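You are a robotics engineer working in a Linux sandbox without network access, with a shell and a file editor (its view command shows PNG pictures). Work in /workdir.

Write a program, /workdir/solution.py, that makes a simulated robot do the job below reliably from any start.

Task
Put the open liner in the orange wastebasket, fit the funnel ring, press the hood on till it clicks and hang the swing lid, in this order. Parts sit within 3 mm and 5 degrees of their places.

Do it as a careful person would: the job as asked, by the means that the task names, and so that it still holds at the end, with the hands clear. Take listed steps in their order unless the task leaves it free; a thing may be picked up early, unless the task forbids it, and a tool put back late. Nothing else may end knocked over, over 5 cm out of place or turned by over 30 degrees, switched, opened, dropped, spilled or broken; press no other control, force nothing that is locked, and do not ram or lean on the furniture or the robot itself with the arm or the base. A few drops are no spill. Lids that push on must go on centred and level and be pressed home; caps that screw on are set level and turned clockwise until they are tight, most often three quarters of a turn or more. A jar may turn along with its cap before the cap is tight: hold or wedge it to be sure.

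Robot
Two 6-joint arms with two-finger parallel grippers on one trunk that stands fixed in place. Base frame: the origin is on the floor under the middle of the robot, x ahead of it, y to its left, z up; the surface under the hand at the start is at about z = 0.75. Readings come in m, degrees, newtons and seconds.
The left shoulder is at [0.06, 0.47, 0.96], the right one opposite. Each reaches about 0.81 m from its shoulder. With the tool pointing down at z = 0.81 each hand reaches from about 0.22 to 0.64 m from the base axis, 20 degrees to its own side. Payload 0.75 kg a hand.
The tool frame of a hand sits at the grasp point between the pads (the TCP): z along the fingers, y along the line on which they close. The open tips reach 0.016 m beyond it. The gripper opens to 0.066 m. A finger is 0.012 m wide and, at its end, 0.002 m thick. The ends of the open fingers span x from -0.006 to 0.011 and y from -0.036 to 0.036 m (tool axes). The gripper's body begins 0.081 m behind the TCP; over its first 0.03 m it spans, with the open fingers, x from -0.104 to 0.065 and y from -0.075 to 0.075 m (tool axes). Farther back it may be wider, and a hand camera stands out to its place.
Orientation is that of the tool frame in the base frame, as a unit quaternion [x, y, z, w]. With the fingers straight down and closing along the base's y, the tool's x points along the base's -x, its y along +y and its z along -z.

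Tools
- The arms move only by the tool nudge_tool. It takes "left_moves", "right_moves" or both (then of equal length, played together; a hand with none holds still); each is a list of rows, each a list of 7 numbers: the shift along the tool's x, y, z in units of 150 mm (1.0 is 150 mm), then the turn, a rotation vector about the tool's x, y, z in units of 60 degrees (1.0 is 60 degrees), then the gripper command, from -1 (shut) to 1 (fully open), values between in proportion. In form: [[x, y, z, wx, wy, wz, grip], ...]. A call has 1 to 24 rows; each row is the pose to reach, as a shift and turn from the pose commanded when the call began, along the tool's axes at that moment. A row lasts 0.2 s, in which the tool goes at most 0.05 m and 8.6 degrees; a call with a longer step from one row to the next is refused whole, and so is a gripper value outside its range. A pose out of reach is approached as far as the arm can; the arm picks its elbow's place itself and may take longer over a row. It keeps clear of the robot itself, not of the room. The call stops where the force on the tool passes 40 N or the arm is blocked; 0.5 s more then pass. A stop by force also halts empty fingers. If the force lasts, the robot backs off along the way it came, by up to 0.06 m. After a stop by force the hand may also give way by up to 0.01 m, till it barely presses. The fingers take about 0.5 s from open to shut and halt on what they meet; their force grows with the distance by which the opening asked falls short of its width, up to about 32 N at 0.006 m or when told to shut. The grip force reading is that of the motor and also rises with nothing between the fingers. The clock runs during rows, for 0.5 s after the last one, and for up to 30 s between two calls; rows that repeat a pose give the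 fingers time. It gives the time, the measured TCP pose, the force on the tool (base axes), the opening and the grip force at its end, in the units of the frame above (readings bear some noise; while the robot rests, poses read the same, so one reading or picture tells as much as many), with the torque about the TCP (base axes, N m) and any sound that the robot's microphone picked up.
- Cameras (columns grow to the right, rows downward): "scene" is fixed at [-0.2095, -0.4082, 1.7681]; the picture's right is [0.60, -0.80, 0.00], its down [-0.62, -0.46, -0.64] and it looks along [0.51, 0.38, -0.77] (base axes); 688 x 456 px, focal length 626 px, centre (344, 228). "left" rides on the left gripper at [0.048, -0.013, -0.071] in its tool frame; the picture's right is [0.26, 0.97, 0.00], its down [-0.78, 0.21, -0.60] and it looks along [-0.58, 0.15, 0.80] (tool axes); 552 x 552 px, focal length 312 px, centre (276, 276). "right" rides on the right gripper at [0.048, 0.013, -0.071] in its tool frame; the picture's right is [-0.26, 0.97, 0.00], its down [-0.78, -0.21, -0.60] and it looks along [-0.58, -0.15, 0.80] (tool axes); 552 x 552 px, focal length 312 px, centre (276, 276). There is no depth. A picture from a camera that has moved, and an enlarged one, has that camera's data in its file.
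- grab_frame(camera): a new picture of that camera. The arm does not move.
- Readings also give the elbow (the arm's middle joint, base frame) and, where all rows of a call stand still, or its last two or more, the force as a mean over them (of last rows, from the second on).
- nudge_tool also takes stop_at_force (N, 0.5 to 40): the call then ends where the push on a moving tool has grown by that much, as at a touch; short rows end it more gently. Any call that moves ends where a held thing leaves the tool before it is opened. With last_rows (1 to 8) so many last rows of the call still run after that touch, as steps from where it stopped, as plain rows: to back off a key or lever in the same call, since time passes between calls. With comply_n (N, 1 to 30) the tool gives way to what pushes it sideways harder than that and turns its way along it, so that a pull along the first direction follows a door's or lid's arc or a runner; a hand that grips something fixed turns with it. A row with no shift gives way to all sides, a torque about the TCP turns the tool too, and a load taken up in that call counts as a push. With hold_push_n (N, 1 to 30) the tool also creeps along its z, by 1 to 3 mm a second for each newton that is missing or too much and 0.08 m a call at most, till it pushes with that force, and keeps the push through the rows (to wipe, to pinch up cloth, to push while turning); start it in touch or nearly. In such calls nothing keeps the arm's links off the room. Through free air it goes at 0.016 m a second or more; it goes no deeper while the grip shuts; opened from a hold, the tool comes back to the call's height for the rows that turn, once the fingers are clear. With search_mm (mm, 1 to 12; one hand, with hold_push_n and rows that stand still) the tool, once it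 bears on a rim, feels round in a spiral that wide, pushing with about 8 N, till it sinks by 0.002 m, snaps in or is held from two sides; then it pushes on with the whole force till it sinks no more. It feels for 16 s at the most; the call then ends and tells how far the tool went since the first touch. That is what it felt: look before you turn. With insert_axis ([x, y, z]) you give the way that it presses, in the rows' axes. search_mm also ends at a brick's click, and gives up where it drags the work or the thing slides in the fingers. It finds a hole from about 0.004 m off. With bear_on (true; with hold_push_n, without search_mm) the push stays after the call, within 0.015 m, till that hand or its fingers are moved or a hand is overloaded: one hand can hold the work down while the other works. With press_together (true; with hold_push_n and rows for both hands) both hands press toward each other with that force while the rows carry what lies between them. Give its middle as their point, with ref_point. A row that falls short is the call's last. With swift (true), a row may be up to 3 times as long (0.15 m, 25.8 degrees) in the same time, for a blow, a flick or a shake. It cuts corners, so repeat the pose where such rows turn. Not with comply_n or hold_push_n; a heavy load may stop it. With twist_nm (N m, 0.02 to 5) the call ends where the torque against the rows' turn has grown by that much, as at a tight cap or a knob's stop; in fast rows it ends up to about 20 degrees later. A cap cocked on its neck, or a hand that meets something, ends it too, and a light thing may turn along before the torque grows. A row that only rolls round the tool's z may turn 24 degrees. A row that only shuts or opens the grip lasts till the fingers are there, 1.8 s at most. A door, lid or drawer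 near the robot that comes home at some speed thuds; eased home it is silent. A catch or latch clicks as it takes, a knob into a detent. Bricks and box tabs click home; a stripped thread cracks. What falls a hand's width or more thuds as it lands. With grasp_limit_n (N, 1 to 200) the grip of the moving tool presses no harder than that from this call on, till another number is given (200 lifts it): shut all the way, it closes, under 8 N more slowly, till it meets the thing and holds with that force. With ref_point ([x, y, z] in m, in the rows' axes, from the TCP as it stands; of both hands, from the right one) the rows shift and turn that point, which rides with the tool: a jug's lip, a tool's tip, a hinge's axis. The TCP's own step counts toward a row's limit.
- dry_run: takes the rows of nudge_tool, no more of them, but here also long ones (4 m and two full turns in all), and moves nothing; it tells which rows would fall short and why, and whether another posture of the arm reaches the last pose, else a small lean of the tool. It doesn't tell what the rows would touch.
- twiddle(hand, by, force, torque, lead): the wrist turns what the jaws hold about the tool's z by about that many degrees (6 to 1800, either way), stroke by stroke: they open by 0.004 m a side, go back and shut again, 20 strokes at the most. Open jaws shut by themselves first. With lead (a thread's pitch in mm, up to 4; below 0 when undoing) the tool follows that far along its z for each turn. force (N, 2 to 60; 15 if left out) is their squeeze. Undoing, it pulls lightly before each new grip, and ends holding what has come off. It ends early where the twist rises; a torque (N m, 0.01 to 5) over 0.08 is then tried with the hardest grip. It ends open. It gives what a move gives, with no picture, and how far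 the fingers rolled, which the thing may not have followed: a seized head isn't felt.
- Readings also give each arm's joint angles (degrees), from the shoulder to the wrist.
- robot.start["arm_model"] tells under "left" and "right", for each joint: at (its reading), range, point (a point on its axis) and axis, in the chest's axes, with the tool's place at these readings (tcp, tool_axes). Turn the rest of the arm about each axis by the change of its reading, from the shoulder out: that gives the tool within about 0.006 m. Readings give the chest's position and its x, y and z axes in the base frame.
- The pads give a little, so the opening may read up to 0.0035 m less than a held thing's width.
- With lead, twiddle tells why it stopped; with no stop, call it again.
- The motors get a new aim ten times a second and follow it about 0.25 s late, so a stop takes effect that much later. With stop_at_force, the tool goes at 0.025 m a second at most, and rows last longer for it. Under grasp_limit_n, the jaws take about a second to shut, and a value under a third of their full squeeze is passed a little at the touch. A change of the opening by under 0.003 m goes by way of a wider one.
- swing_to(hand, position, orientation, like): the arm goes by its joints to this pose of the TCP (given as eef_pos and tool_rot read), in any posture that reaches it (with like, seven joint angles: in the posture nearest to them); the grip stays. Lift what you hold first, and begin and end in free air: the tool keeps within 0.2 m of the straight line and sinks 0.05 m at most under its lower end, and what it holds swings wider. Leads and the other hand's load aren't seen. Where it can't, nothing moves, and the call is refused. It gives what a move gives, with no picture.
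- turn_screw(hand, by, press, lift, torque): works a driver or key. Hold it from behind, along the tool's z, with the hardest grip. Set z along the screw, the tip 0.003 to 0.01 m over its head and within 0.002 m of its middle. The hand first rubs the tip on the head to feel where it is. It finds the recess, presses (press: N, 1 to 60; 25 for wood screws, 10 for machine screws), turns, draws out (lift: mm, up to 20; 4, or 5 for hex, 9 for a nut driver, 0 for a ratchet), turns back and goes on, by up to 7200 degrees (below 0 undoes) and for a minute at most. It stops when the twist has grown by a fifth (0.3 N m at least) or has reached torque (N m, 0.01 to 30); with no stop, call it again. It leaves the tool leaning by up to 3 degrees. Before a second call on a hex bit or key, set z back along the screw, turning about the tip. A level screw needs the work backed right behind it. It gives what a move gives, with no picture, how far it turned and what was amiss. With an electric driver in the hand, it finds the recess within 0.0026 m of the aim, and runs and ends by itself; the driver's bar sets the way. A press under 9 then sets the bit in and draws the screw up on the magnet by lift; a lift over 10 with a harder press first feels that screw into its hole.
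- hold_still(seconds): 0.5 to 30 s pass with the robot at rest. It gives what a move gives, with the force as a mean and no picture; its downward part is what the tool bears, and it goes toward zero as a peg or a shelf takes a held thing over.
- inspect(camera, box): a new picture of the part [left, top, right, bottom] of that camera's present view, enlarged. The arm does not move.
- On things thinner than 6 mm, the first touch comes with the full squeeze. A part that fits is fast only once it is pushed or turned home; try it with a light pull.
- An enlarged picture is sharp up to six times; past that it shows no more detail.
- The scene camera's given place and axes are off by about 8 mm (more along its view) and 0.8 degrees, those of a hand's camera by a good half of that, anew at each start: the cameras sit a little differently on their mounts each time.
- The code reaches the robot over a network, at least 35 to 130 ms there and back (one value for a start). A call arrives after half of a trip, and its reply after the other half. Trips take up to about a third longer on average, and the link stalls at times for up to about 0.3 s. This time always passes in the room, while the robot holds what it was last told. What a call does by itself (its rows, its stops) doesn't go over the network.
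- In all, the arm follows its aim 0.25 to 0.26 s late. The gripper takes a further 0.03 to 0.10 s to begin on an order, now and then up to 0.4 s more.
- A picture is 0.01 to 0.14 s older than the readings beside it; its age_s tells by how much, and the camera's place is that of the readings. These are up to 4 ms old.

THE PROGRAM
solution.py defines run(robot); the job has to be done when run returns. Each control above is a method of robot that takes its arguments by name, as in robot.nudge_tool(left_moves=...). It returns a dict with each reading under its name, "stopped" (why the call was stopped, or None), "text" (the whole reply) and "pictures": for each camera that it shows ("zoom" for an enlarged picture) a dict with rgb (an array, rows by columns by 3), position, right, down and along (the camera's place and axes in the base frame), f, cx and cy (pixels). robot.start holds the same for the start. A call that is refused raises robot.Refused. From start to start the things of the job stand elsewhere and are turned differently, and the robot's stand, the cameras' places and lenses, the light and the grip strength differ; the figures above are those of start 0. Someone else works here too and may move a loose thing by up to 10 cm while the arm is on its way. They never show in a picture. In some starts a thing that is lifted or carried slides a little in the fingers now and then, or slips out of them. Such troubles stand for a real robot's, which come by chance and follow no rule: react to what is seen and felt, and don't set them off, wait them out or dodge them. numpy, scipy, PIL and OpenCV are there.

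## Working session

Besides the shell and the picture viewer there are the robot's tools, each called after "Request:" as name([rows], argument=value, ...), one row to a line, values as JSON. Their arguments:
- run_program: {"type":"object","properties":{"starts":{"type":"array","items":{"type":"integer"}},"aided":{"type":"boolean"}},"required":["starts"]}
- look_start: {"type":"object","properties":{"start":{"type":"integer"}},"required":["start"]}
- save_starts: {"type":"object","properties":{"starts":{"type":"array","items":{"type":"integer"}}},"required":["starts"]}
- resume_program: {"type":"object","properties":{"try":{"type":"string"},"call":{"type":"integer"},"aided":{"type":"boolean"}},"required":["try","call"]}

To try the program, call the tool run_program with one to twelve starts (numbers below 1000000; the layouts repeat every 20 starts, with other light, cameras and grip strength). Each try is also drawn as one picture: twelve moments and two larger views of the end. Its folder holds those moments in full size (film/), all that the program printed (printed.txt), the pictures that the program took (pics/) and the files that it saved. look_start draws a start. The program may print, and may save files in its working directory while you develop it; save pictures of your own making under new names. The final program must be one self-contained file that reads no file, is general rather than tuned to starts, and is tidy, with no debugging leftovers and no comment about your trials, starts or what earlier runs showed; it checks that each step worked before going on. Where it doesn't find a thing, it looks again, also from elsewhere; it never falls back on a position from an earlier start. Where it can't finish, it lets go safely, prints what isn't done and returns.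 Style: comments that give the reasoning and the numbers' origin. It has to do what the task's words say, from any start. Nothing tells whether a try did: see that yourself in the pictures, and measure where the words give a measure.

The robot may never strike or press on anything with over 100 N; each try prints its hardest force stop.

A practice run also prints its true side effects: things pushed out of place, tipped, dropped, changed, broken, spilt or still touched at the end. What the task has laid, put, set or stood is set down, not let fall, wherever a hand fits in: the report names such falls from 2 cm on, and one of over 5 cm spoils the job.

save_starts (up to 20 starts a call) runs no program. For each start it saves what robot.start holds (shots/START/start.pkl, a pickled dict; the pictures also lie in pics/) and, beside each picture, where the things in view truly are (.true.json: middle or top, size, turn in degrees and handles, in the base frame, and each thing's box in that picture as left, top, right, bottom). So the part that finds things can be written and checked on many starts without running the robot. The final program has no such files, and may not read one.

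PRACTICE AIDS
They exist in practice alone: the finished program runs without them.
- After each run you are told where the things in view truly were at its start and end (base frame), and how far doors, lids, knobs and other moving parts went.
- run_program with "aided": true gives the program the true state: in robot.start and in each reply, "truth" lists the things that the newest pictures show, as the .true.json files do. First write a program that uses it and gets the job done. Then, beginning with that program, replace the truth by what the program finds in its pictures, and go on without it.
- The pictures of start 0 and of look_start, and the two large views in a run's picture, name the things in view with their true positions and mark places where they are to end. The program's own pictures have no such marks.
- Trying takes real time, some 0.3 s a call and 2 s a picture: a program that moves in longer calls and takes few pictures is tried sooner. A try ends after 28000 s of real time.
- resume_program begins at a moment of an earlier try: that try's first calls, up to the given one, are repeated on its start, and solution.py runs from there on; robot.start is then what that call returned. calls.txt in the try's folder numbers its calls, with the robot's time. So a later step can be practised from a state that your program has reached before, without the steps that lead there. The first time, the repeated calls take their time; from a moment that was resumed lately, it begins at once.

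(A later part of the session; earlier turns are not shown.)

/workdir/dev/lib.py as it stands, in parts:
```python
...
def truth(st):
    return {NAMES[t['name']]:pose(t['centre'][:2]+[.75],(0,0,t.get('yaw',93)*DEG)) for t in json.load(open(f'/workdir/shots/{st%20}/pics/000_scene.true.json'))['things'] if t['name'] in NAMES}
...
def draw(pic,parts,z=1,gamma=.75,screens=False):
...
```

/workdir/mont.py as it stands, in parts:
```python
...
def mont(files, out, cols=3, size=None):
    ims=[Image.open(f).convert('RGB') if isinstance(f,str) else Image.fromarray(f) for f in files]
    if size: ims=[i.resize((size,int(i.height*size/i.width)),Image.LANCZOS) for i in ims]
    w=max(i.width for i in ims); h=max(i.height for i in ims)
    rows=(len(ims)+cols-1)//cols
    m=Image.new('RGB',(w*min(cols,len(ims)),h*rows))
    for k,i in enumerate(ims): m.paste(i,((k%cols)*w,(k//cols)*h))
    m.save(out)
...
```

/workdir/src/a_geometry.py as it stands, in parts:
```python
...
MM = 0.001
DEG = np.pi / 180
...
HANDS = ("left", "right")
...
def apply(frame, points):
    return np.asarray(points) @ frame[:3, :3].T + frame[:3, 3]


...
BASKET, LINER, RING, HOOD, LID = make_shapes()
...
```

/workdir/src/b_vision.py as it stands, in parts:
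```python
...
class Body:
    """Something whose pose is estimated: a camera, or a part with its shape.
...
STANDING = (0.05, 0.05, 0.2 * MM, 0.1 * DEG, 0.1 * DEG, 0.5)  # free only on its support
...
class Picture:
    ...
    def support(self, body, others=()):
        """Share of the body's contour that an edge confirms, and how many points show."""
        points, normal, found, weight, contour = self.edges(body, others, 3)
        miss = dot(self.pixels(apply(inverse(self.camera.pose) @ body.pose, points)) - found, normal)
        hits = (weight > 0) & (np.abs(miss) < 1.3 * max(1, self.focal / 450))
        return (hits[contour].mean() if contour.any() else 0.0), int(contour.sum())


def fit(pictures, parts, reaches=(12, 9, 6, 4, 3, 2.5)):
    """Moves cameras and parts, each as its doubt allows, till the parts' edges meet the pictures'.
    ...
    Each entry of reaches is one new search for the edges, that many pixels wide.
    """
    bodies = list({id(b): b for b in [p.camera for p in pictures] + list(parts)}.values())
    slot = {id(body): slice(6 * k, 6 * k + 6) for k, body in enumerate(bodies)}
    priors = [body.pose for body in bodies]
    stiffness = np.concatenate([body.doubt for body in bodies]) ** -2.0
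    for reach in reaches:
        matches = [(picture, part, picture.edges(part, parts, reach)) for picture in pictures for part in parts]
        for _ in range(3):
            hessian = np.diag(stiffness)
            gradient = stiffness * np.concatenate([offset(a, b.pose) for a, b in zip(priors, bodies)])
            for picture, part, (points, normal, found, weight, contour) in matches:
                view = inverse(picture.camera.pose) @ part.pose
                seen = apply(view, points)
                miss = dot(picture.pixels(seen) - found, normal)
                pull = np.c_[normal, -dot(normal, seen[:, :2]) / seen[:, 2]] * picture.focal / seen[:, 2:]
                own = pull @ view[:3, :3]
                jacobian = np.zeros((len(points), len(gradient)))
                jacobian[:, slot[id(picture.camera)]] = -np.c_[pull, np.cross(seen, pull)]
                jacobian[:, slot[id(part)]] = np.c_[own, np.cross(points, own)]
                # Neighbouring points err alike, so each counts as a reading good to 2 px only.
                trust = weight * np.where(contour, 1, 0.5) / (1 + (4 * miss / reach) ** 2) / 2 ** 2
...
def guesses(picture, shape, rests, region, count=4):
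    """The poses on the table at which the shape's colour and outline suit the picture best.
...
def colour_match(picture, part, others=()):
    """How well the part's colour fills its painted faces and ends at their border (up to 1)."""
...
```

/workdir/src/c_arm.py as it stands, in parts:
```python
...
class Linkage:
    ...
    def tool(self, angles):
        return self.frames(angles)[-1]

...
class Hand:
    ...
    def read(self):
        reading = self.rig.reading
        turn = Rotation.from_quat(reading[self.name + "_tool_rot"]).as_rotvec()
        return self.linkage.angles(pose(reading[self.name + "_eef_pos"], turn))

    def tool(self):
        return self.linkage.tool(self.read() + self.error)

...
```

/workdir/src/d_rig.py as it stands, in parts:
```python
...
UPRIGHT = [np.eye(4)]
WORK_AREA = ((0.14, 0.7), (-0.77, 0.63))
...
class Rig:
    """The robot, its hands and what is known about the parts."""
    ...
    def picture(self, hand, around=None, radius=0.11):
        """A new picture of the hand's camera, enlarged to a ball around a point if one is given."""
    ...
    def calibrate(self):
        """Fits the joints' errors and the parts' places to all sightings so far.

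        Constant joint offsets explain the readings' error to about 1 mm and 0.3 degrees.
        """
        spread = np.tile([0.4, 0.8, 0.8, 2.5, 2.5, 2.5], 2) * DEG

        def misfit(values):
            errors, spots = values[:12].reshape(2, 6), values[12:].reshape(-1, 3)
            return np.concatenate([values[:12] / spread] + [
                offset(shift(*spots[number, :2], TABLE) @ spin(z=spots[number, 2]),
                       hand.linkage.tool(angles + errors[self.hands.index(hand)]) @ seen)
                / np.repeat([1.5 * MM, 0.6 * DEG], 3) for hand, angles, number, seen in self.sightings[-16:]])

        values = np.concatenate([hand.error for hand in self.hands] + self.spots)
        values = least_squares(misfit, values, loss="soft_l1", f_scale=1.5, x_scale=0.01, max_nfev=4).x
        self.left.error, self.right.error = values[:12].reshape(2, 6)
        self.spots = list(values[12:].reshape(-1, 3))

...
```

Request:
run_program(starts=[0,2], aided=true)

```text
start 0: the program ran to its end; ended at 76 s after 51 calls; force stops 0; side effects: none; picture: runs/008_start0/film.png
truly, at the start (base frame, m): open liner middle [0.32, 0.205, 0.808]; desk bin top [0.395, 0.02, 0.754], turned -90.0 degrees; funnel ring middle [0.328, -0.165, 0.762], turned 64.0 degrees; swing lid middle [0.278, 0.473, 0.772], turned -10.0 degrees; basket hood middle [0.351, -0.373, 0.778], turned -87.0 degrees; orange wastebasket middle [0.395, 0.02, 0.825], turned -90.0 degrees; paper cup middle [0.62, 0.12, 0.806], turned -90.0 degrees; spare bin bag middle [0.562, 0.276, 0.757]
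truly, at the end (base frame, m): open liner middle [0.32, 0.205, 0.808]; desk bin top [0.395, 0.02, 0.754], turned -90.0 degrees; funnel ring middle [0.328, -0.165, 0.762], turned 64.0 degrees; swing lid middle [0.278, 0.473, 0.772], turned -10.0 degrees; basket hood middle [0.351, -0.373, 0.778], turned -87.0 degrees; orange wastebasket middle [0.395, 0.02, 0.825], turned -90.0 degrees; paper cup middle [0.62, 0.12, 0.806], turned -90.0 degrees; spare bin bag middle [0.562, 0.276, 0.757]; empty can middle [0.71, 0.21, 0.807], turned -90.0 degrees; cleaning cloth middle [0.7, -0.082, 0.753], its own corners [[0.562, 0.038, 0.753], [0.58, -0.218, 0.753], [0.837, -0.202, 0.754], [0.821, 0.056, 0.755]], 100% lying open; lid middle [0.81, 0.13, 0.96], turned -90.0 degrees
truly, parts that move: spray bottle trigger turns from 0 (shut) to 20 (open) degrees: -0 at the start, -0 to -0 on the way, -0 at the end
[] 6.6786752410000005
[] 9.496647829999999
swing lid [275.5 474.2 749.9] [ 0.1 -0.1 -9.3]
liner [496.8 257.5 750.8] [ 0.7 -0.  -2.5]
wastebasket [380.8   8.2 739.3] [ -0.   -1.7 -87.8]
hood [ 350.9 -382.7  759. ] [  0.1  -0.9 -84.5]
funnel ring [ 327.8 -176.6  749.9] [-0.6  1.6 66.5]
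[ 0.02196953  0.19162695 -0.10895641 -0.49007012 -0.00223349 -0.06683294] [ 0.  0.  0.  0.  0. -0.]
left 0.8191224988561371 -85.36837482842057
grip [-59.    0.2 133.3] [180.  10. -90.]
not seen
not seen
at [439.  256.2 889. ] [-179.8    9.5  -92.5]
want [437.7 258.5 884.1] [-180.    10.7  -92.5]
width 0.0 25.5
10 views
   truth open liner [0.32, 0.205, 0.808] None None [[0.368, 0.149, 0.75], [0.362, 0.265, 0.75], [0.272, 0.261, 0.79], [0.278, 0.145, 0.75]] 0.882
   truth funnel ring [0.328, -0.165, 0.762] 64.0 0  
   truth swing lid [0.278, 0.473, 0.772] -10.0 0  
   truth basket hood [0.351, -0.373, 0.778] -87.0 0  
   truth orange wastebasket [0.395, 0.02, 0.825] -90.0 0  
0.89 [0.37789635 0.06829428 1.01357141] [7.2, -11.5, 2.5]
0.84 [0.37706905 0.06859907 0.9675775 ] [5.6, -7.9, 1.8]
0.79 [0.37757348 0.06801049 0.92787808] [0.6, -1.2, 3.3]
0.757 [0.37778577 0.06831707 0.89496896] [0.8, -0.9, 2.3]
   truth open liner [0.32, 0.205, 0.808] None None [[0.368, 0.149, 0.75], [0.362, 0.265, 0.75], [0.272, 0.261, 0.79], [0.278, 0.145, 0.75]] 0.882
   truth funnel ring [0.328, -0.165, 0.762] 64.0 0  
   truth swing lid [0.278, 0.473, 0.772] -10.0 0  
   truth basket hood [0.351, -0.373, 0.778] -87.0 0  
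   truth orange wastebasket [0.395, 0.02, 0.825] -90.0 0

start 2: the program ran to its end; ended at 67 s after 45 calls; force stops 0; side effects: none; picture: runs/008_start2/film.png
truly, at the start (base frame, m): open liner middle [0.37, 0.155, 0.808]; funnel ring middle [0.405, -0.25, 0.762], turned -119.0 degrees; swing lid middle [0.414, 0.287, 0.772], turned -8.0 degrees; basket hood middle [0.413, -0.466, 0.778], turned 66.0 degrees; orange wastebasket middle [0.445, -0.03, 0.825], turned -90.0 degrees; paper cup middle [0.67, 0.07, 0.806], turned -90.0 degrees; spare bin bag middle [0.612, 0.226, 0.757]; sponge middle [0.65, -0.39, 0.766]
truly, at the end (base frame, m): open liner middle [0.346, -0.095, 0.808]; desk bin top [0.445, -0.03, 0.754], turned -90.0 degrees; funnel ring middle [0.405, -0.25, 0.762], turned -119.0 degrees; swing lid middle [0.414, 0.287, 0.772], turned -8.0 degrees; basket hood middle [0.413, -0.466, 0.778], turned 66.0 degrees; orange wastebasket middle [0.445, -0.03, 0.825], turned -90.0 degrees; paper cup middle [0.67, 0.07, 0.806], turned -90.0 degrees; spare bin bag middle [0.612, 0.226, 0.757]; cleaning cloth middle [0.75, -0.132, 0.753], its own corners [[0.612, -0.012, 0.753], [0.63, -0.268, 0.753], [0.887, -0.252, 0.754], [0.871, 0.006, 0.755]], 100% lying open; empty can middle [0.76, 0.16, 0.807], turned -90.0 degrees
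[] 8.352163688000001
[] 10.707069070000001
swing lid [410.3 286.4 753.2] [-0.4  0.3 -9. ]
wastebasket [468.2 -62.8 736.8] [-2.1  3.2 89.6]
liner [363.7 156.2 761.2] [ -1.2  -0.9 -89. ]
funnel ring [ 424.4 -282.2  753.7] [-3.6  2.9 60.1]
hood [ 427.7 -496.3  773.1] [-3.9  2.7 65.5]
[ 0.08583515 -0.65294181 -0.87985068  0.48296568 -0.78222308  0.08363246] [-0. -0.  0. -0. -0.  0.]
left 4.009290266970795 -1.3935400456192226
grip [-12.6 -46.5 127.3] [180. -40.  -0.]
not seen
not seen
at [321.7 165.9 894.9] [179.2 -41.9 -88.7]
want [319.7 170.  889.3] [178.4 -40.8 -88. ]
width 0.0014 33.2
9 views
   truth open liner [0.397, -0.072, 0.959] None None [[0.486, -0.132, 0.953], [0.482, -0.017, 0.964], [0.323, -0.015, 0.969], [0.327, -0.131, 0.969]] 1.046
   truth funnel ring [0.405, -0.25, 0.762] -119.0 0  
   truth swing lid [0.414, 0.287, 0.772] -8.0 0  
   truth basket hood [0.413, -0.466, 0.778] 66.0 0  
   truth orange wastebasket [0.445, -0.03, 0.825] -90.0 0  
0.89 [ 0.42151314 -0.04205732  1.00591468] [10.6, -10.2, 1.7]
0.84 [ 0.41948038 -0.04167199  0.97302921] [2.3, -2.3, 3.9]
0.79 [ 0.41931312 -0.04660338  0.9301882 ] [1.5, -2.6, 7.4]
0.757 [ 0.42094193 -0.05156037  0.9118512 ] [2.8, -3.5, 12.1]
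   truth open liner [0.346, -0.095, 0.808] None None [[0.354, 0.003, 0.86], [0.324, -0.011, 0.82], [0.287, -0.153, 0.784], [0.392, -0.163, 0.865]] 0.89
   truth funnel ring [0.405, -0.25, 0.762] -119.0 0  
   truth swing lid [0.414, 0.287, 0.772] -8.0 0  
   truth basket hood [0.413, -0.466, 0.778] 66.0 0  
   truth orange wastebasket [0.445, -0.03, 0.825] -90.0 0
```

```bash
cd /workdir; ls runs/008_start0/pics runs/008_start2/pics | grep png | tr '\n' ' '; cat mont.py; python3 mont.py v/m.png 4 $(ls runs/008_start0/pics/*.png | sed -n 4,11p)
```

```text
000_left.png 000_right.png 000_scene.png 004_left.png 006_left.png 009_left.png 011_left.png 015_right.png 018_right.png 020_right.png 022_right.png 028_left.png 030_left.png 035_scene.png 036_left.png 042_scene.png 043_left.png 044_right.png 047_right.png 049_right.png 052_right.png 054_right.png 056_right.png 060_left.png 061_right.png 000_left.png 000_right.png 000_scene.png 004_left.png 006_left.png 009_left.png 011_left.png 015_right.png 021_left.png 023_left.png 028_scene.png 029_left.png 034_scene.png 035_left.png 036_right.png 039_right.png 041_right.png 044_right.png 046_right.png 048_right.png 052_left.png 053_right.png import sys
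from PIL import Image
def mont(files, out, cols=3, size=None):
    ims=[Image.open(f).convert('RGB') if isinstance(f,str) else Image.fromarray(f) for f in files]
    if size: ims=[i.resize((size,int(i.height*size/i.width)),Image.LANCZOS) for i in ims]
    w=max(i.width for i in ims); h=max(i.height for i in ims)
    rows=(len(ims)+cols-1)//cols
    m=Image.new('RGB',(w*min(cols,len(ims)),h*rows))
    for k,i in enumerate(ims): m.paste(i,((k%cols)*w,(k//cols)*h))
    m.save(out)
if __name__=='__main__':
    mont(sys.argv[3:],sys.argv[1],int(sys.argv[2]))
```

View /workdir/runs/008_start2/film.png

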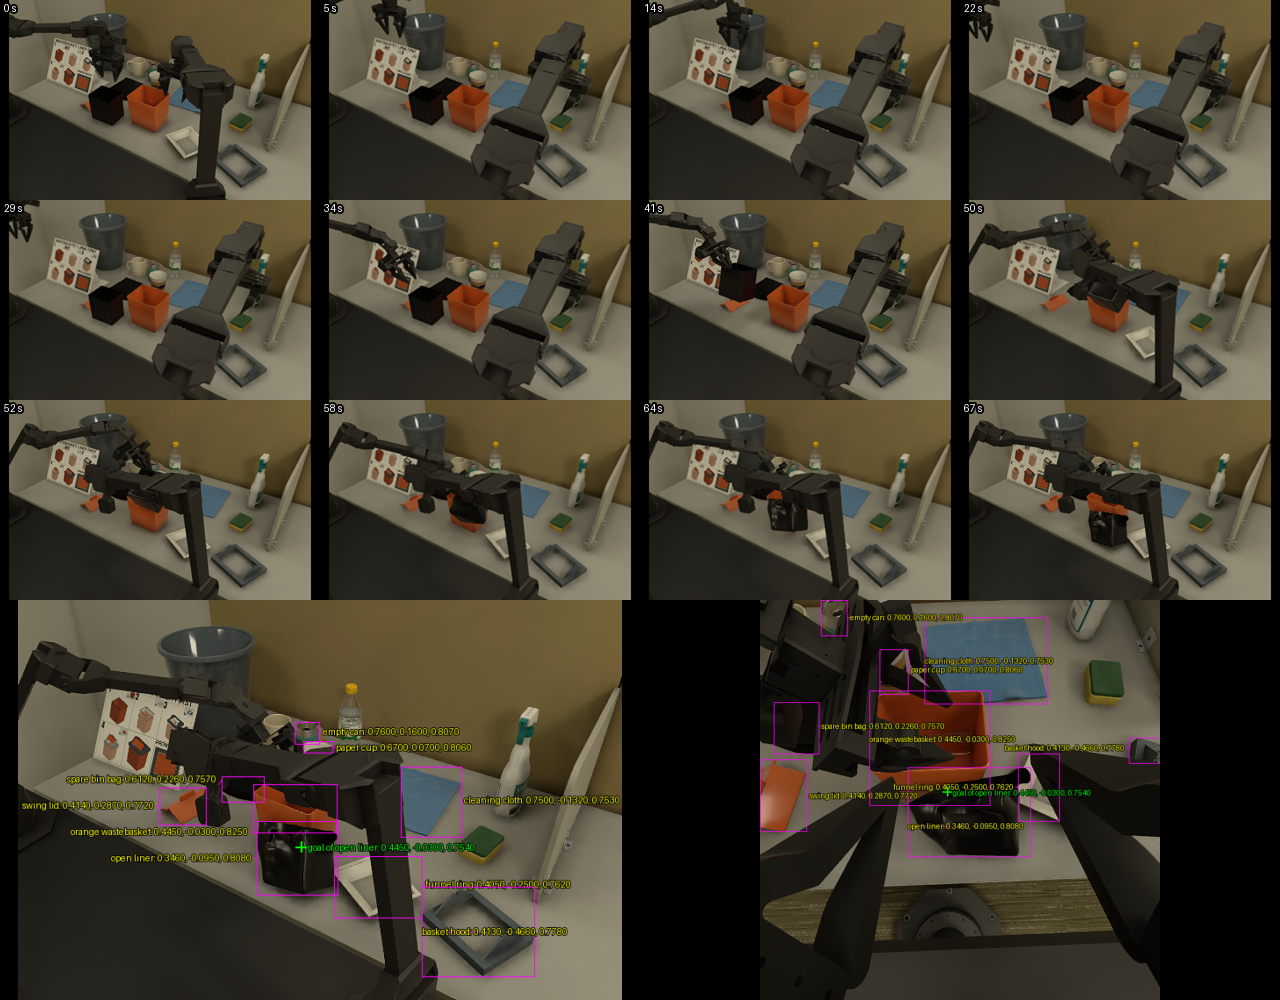

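```bash
cd /workdir; python3 - <<'EOF'
from mont import mont
d='runs/008_start2/pics/'
mont([d+n+'.png' for n in ('004_left','006_left','009_left','011_left','021_left','023_left','029_left','035_left','036_right','039_right','041_right','044_right')],'v/m.png',4,size=380)
EOF
```

```text
(no output)
```

View /workdir/v/m.png

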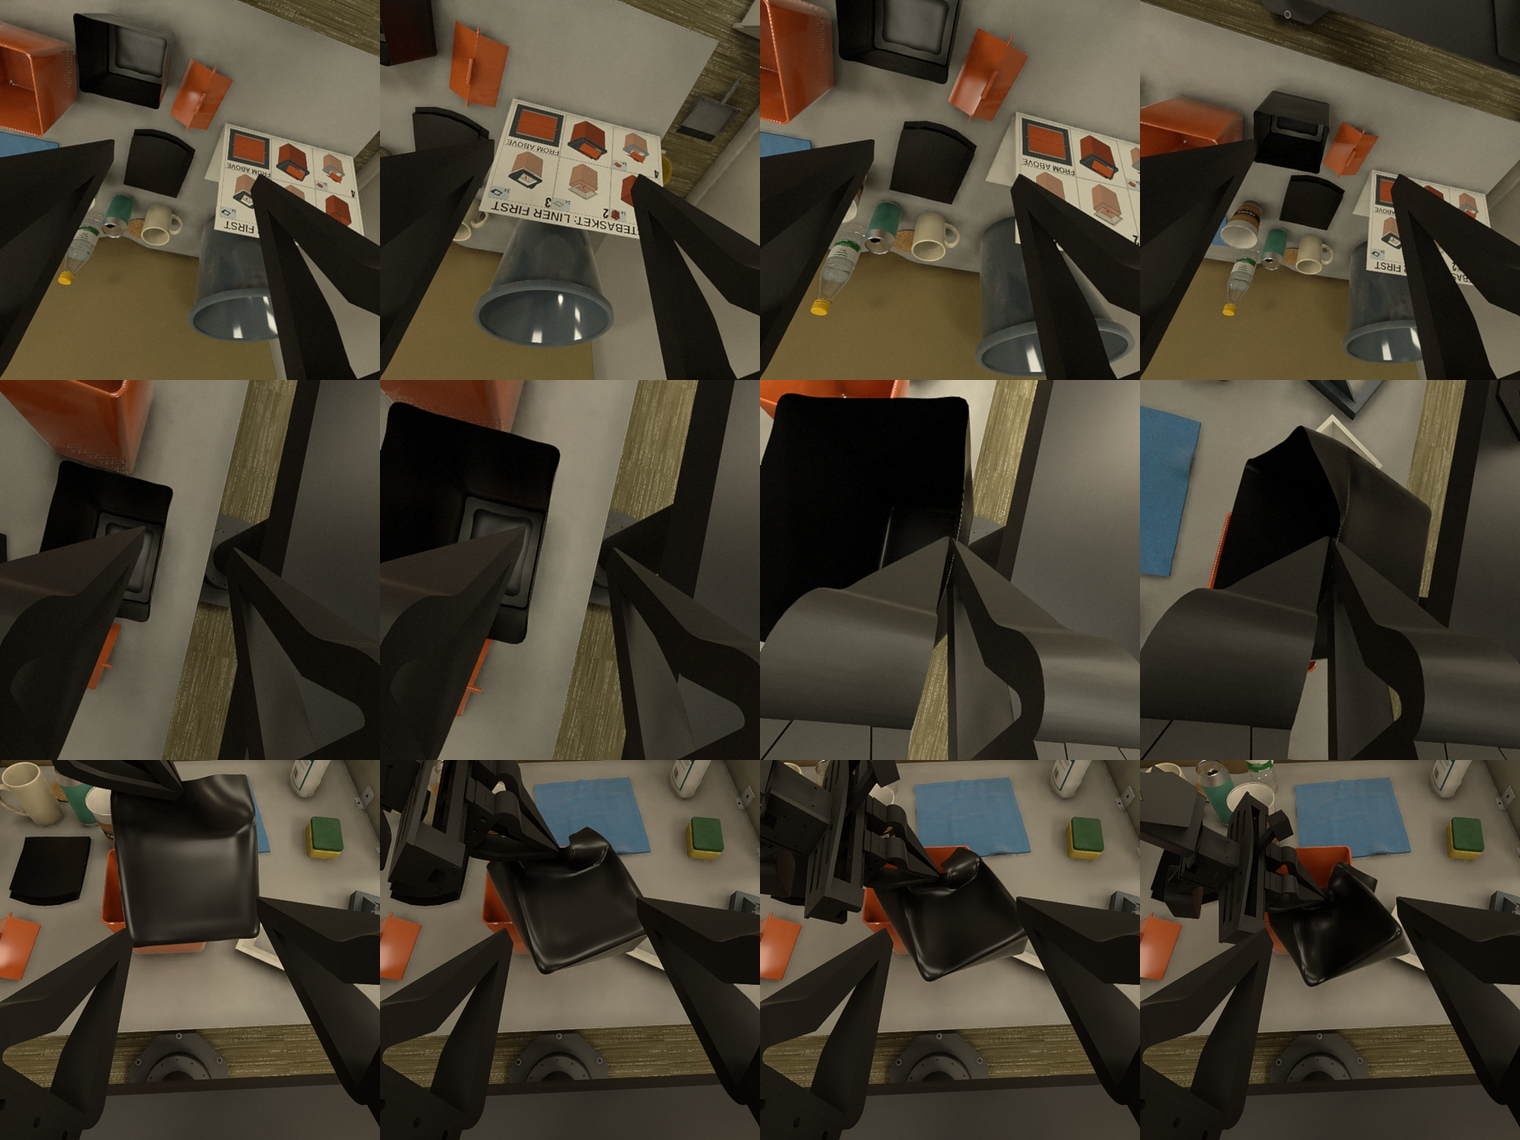

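```bash
cd /workdir; python3 - <<'EOF'
from mont import mont
import numpy as np
from PIL import Image
d='runs/008_start2/'
import glob
print(sorted(glob.glob(d+'film/*')))
L=[np.array(Image.open(d+'pics/'+n+'.png').convert('RGB').crop((130,60,430,330)).resize((600,540),Image.LANCZOS)) for n in ('028_scene','034_scene')]
L=[np.uint8(255*(l/255)**.6) for l in L]
mont(L,'v/m.png',2)
EOF
cat runs/008_start2/calls.txt | sed -n 24,36p | cut -c1-200
```

```text
['runs/008_start2/film/00_0s.png', 'runs/008_start2/film/01_5s.png', 'runs/008_start2/film/02_14s.png', 'runs/008_start2/film/03_22s.png', 'runs/008_start2/film/04_29s.png', 'runs/008_start2/film/05_34s.png', 'runs/008_start2/film/06_41s.png', 'runs/008_start2/film/07_50s.png', 'runs/008_start2/film/08_52s.png', 'runs/008_start2/film/09_58s.png', 'runs/008_start2/film/10_64s.png', 'runs/008_start2/film/11_67s.png']
24 44.8 s nudge_tool
25 50.4 s nudge_tool
26 51.8 s nudge_tool
27 51.8 s grab_frame
28 51.9 s grab_frame
29 51.9 s grab_frame
30 53.0 s nudge_tool
31 54.6 s nudge_tool
32 54.6 s grab_frame
33 56.4 s nudge_tool
34 56.4 s grab_frame
35 58.2 s nudge_tool
36 58.2 s grab_frame
```

View /workdir/v/m.png

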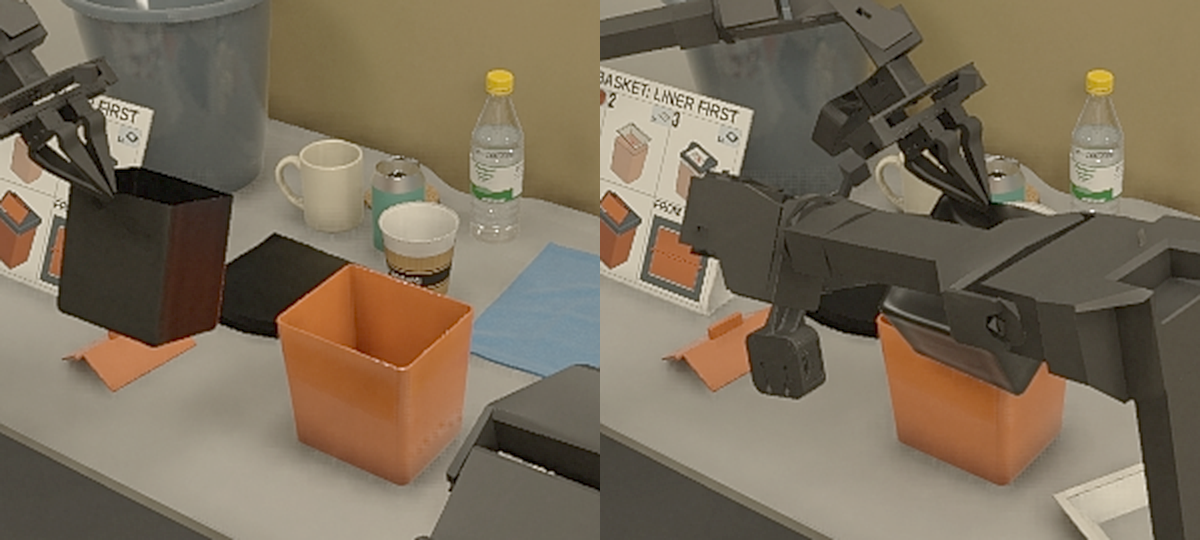

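```bash
cd /workdir; cat >> dev/lib.py <<'EOF'
np.set_printoptions(suppress=True,linewidth=200)
def show(name,T): print(name,(T[:3,3]/MM).round(1),(Rotation.from_matrix(T[:3,:3]).as_euler('xyz')/DEG).round(1))
class Replay:
    """Shots of a logged run; .at(k) makes the rig see shot k."""
    def __init__(s,run):
        s.log=pickle.load(open(glob.glob(f'/workdir/runs/{run}*/log.pkl')[0],'rb')); s.start=s.log[0][2]; s.shots=[]; rd=s.start
        for i,(n,kw,r) in enumerate(s.log):
            if n in('grab_frame','inspect'): s.shots.append((i,kw['camera'],r,rd))
            elif 'left_eef_pos' in r: rd=r
        s.rig=Rig(s)
    def at(s,k,zoom=False):
        i,c,s.r,s.rig.reading=s.shots[k]
        if c=='scene': return None,None
        h=s.rig.hands[HANDS.index(c)]
        return h,s.rig.picture(h,around=apply(h.tool(),(0,0,.2)) if 'zoom' in s.r['pictures'] else None)
    def grab_frame(s,**k): return s.r
    inspect=grab_frame
EOF
python3 - <<'EOF'
s=open('/workdir/src/d_rig.py').read()
s=s.replace('''        values = least_squares(misfit, values, loss="soft_l1", f_scale=1.5, x_scale=0.01, max_nfev=4).x
''','''        for _ in range(3):
            miss = misfit(values)
            weight = (1 + (miss / 2) ** 2) ** -0.25
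            jacobian = np.array([misfit(values + 1e-6 * e) - miss for e in np.eye(len(values))]).T / 1e-6
            values = values - np.linalg.lstsq(jacobian * weight[:, None], miss * weight, rcond=1e-9)[0]
''')
open('/workdir/src/d_rig.py','w').write(s)
EOF
sed -i '/^from scipy.optimize import least_squares/d' src/a_geometry.py
cat > dev/t_rec.py <<'EOF'
from lib import *
import time
ims=[]
for run,st,ks in (('008_start0',0,[0,1,2,3]),('008_start2',2,[0,1,2,3,5,6])):
    R=Replay(run); T=truth(st)
    for k in ks:
        h,p=R.at(k); cam=p.camera.pose; parts=[]
        for sh in (LINER,BASKET,LID):
            for g in guesses(p,sh,UPRIGHT,WORK_AREA)+[T[sh]]:
                p.camera.pose=cam; b=Body(g,STANDING,sh); fit([p],[b]); s=p.support(b); c=colour_match(p,b)
                e=np.linalg.norm((b.pose-T[sh])[:2,3])
                if s[0]>.45 or e<.04: print(run,k,sh.name,'%.0f mm sup %.2f n %d col %.2f'%(e/MM,*s,c), 'T' if g is T[sh] else '')
                if g is T[sh] and sh is LINER: im=draw(p,[b],screens=True)
            p.camera.pose=cam
        ims.append(im)
mont([ims[i] for i in (0,3,4,7,8,9)],'/workdir/v/m.png',3,size=480)
EOF
cd dev; python3 t_rec.py | uniq
```

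```text
008_start0 0 liner 218 mm sup 0.59 n 270 col 0.76 
008_start0 0 liner 250 mm sup 0.46 n 270 col 0.45 
008_start0 0 liner 8 mm sup 0.97 n 122 col 0.51 T
008_start0 0 wastebasket 14 mm sup 0.32 n 219 col 0.77 
008_start0 0 wastebasket 26 mm sup 0.22 n 206 col 0.73 
008_start0 0 wastebasket 1 mm sup 0.92 n 221 col 0.87 T
008_start0 0 swing lid 3 mm sup 0.90 n 202 col 0.95 
008_start0 0 swing lid 19 mm sup 0.08 n 199 col 0.46 
008_start0 0 swing lid 4 mm sup 0.89 n 199 col 0.95 T
008_start0 1 liner 266 mm sup 0.45 n 234 col 0.47 
008_start0 1 liner 3 mm sup 0.95 n 97 col 0.80 T
008_start0 1 wastebasket 0 mm sup 0.00 n 0 col 0.00 T
008_start0 1 swing lid 7 mm sup 0.71 n 130 col 0.92 
008_start0 1 swing lid 24 mm sup 0.17 n 169 col 0.61 
008_start0 1 swing lid 19 mm sup 0.39 n 142 col 0.72 
008_start0 1 swing lid 3 mm sup 0.95 n 121 col 0.95 T
008_start0 2 liner 192 mm sup 0.64 n 295 col 0.55 
008_start0 2 liner 7 mm sup 0.94 n 53 col 0.35 T
008_start0 2 wastebasket 7 mm sup 0.94 n 131 col 0.77 T
008_start0 2 swing lid 4 mm sup 0.92 n 63 col 0.94 T
008_start0 3 liner 5 mm sup 0.85 n 268 col 0.62 T
008_start0 3 wastebasket 9 mm sup 0.87 n 220 col 0.88 
008_start0 3 wastebasket 13 mm sup 0.49 n 203 col 0.75 
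008_start0 3 wastebasket 14 mm sup 0.28 n 258 col 0.69 
008_start0 3 wastebasket 11 mm sup 0.29 n 175 col 0.54 
008_start0 3 wastebasket 3 mm sup 0.83 n 224 col 0.88 T
008_start0 3 swing lid 1 mm sup 0.86 n 204 col 0.95 
008_start0 3 swing lid 5 mm sup 0.10 n 199 col 0.52 
008_start0 3 swing lid 30 mm sup 0.18 n 199 col 0.49 
008_start0 3 swing lid 1 mm sup 0.86 n 204 col 0.95 T
008_start2 0 liner 33 mm sup 0.53 n 268 col 0.51 T
008_start2 0 wastebasket 39 mm sup 0.23 n 234 col 0.69 
008_start2 0 wastebasket 12 mm sup 0.29 n 218 col 0.70 
008_start2 0 wastebasket 44 mm sup 0.51 n 202 col 0.56 T
008_start2 0 swing lid 2 mm sup 0.85 n 200 col 0.94 
008_start2 0 swing lid 28 mm sup 0.12 n 200 col 0.57 
008_start2 0 swing lid 24 mm sup 0.18 n 204 col 0.50 
008_start2 0 swing lid 23 mm sup 0.36 n 200 col 0.47 T
008_start2 1 liner 10 mm sup 0.61 n 106 col 0.86 
008_start2 1 liner 18 mm sup 0.20 n 136 col 0.57 T
008_start2 1 wastebasket 0 mm sup 0.00 n 0 col 0.00 T
008_start2 1 swing lid 7 mm sup 0.89 n 200 col 0.94 
008_start2 1 swing lid 31 mm sup 0.19 n 202 col 0.54 
008_start2 1 swing lid 31 mm sup 0.20 n 200 col 0.55 
008_start2 1 swing lid 16 mm sup 0.20 n 199 col 0.16 T
008_start2 2 liner 180 mm sup 0.49 n 269 col 0.82 
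008_start2 2 liner 49 mm sup 0.63 n 171 col 0.31 T
008_start2 2 wastebasket 17 mm sup 0.30 n 168 col 0.78 
008_start2 2 wastebasket 20 mm sup 0.54 n 166 col 0.64 T
008_start2 2 swing lid 6 mm sup 0.85 n 202 col 0.90 
008_start2 2 swing lid 15 mm sup 0.14 n 200 col 0.46 
008_start2 2 swing lid 31 mm sup 0.32 n 200 col 0.56 
008_start2 2 swing lid 16 mm sup 0.08 n 202 col 0.47 
008_start2 2 swing lid 10 mm sup 0.49 n 202 col 0.67 T
008_start2 3 liner 7 mm sup 0.86 n 249 col 0.76 
008_start2 3 liner 185 mm sup 0.56 n 270 col 0.63 
008_start2 3 liner 22 mm sup 0.28 n 245 col 0.36 T
008_start2 3 wastebasket 77 mm sup 0.57 n 148 col 0.83 
008_start2 3 wastebasket 23 mm sup 0.44 n 135 col 0.85 
008_start2 3 wastebasket 23 mm sup 0.45 n 130 col 0.87 
008_start2 3 wastebasket 13 mm sup 0.35 n 95 col 0.09 T
008_start2 3 swing lid 9 mm sup 0.86 n 200 col 0.94 
008_start2 3 swing lid 27 mm sup 0.12 n 200 col 0.61 
008_start2 3 swing lid 28 mm sup 0.20 n 204 col 0.48 
008_start2 3 swing lid 31 mm sup 0.25 n 199 col 0.51 
008_start2 3 swing lid 10 mm sup 0.43 n 199 col 0.54 T
008_start2 5 liner 25 mm sup 0.32 n 104 col 0.41 
008_start2 5 liner 9 mm sup 0.21 n 100 col 0.24 
008_start2 5 liner 23 mm sup 0.04 n 164 col 0.52 
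008_start2 5 liner 5 mm sup 0.78 n 99 col 0.78 T
008_start2 5 wastebasket 38 mm sup 0.35 n 195 col 0.68 
008_start2 5 wastebasket 18 mm sup 0.29 n 193 col 0.70 
008_start2 5 wastebasket 31 mm sup 0.58 n 168 col 0.73 
008_start2 5 wastebasket 5 mm sup 0.52 n 131 col 0.63 T
008_start2 5 swing lid 0 mm sup 0.00 n 0 col 0.00 T
008_start2 6 liner 22 mm sup 0.20 n 107 col 0.48 
008_start2 6 liner 12 mm sup 0.28 n 72 col 0.31 
008_start2 6 liner 30 mm sup 0.04 n 135 col 0.57 
008_start2 6 liner 4 mm sup 0.50 n 82 col 0.48 T
008_start2 6 wastebasket 4 mm sup 0.42 n 83 col 0.58 T
008_start2 6 swing lid 333 mm sup 0.66 n 68 col 0.77 
008_start2 6 swing lid 0 mm sup 0.00 n 0 col 0.00 T
```

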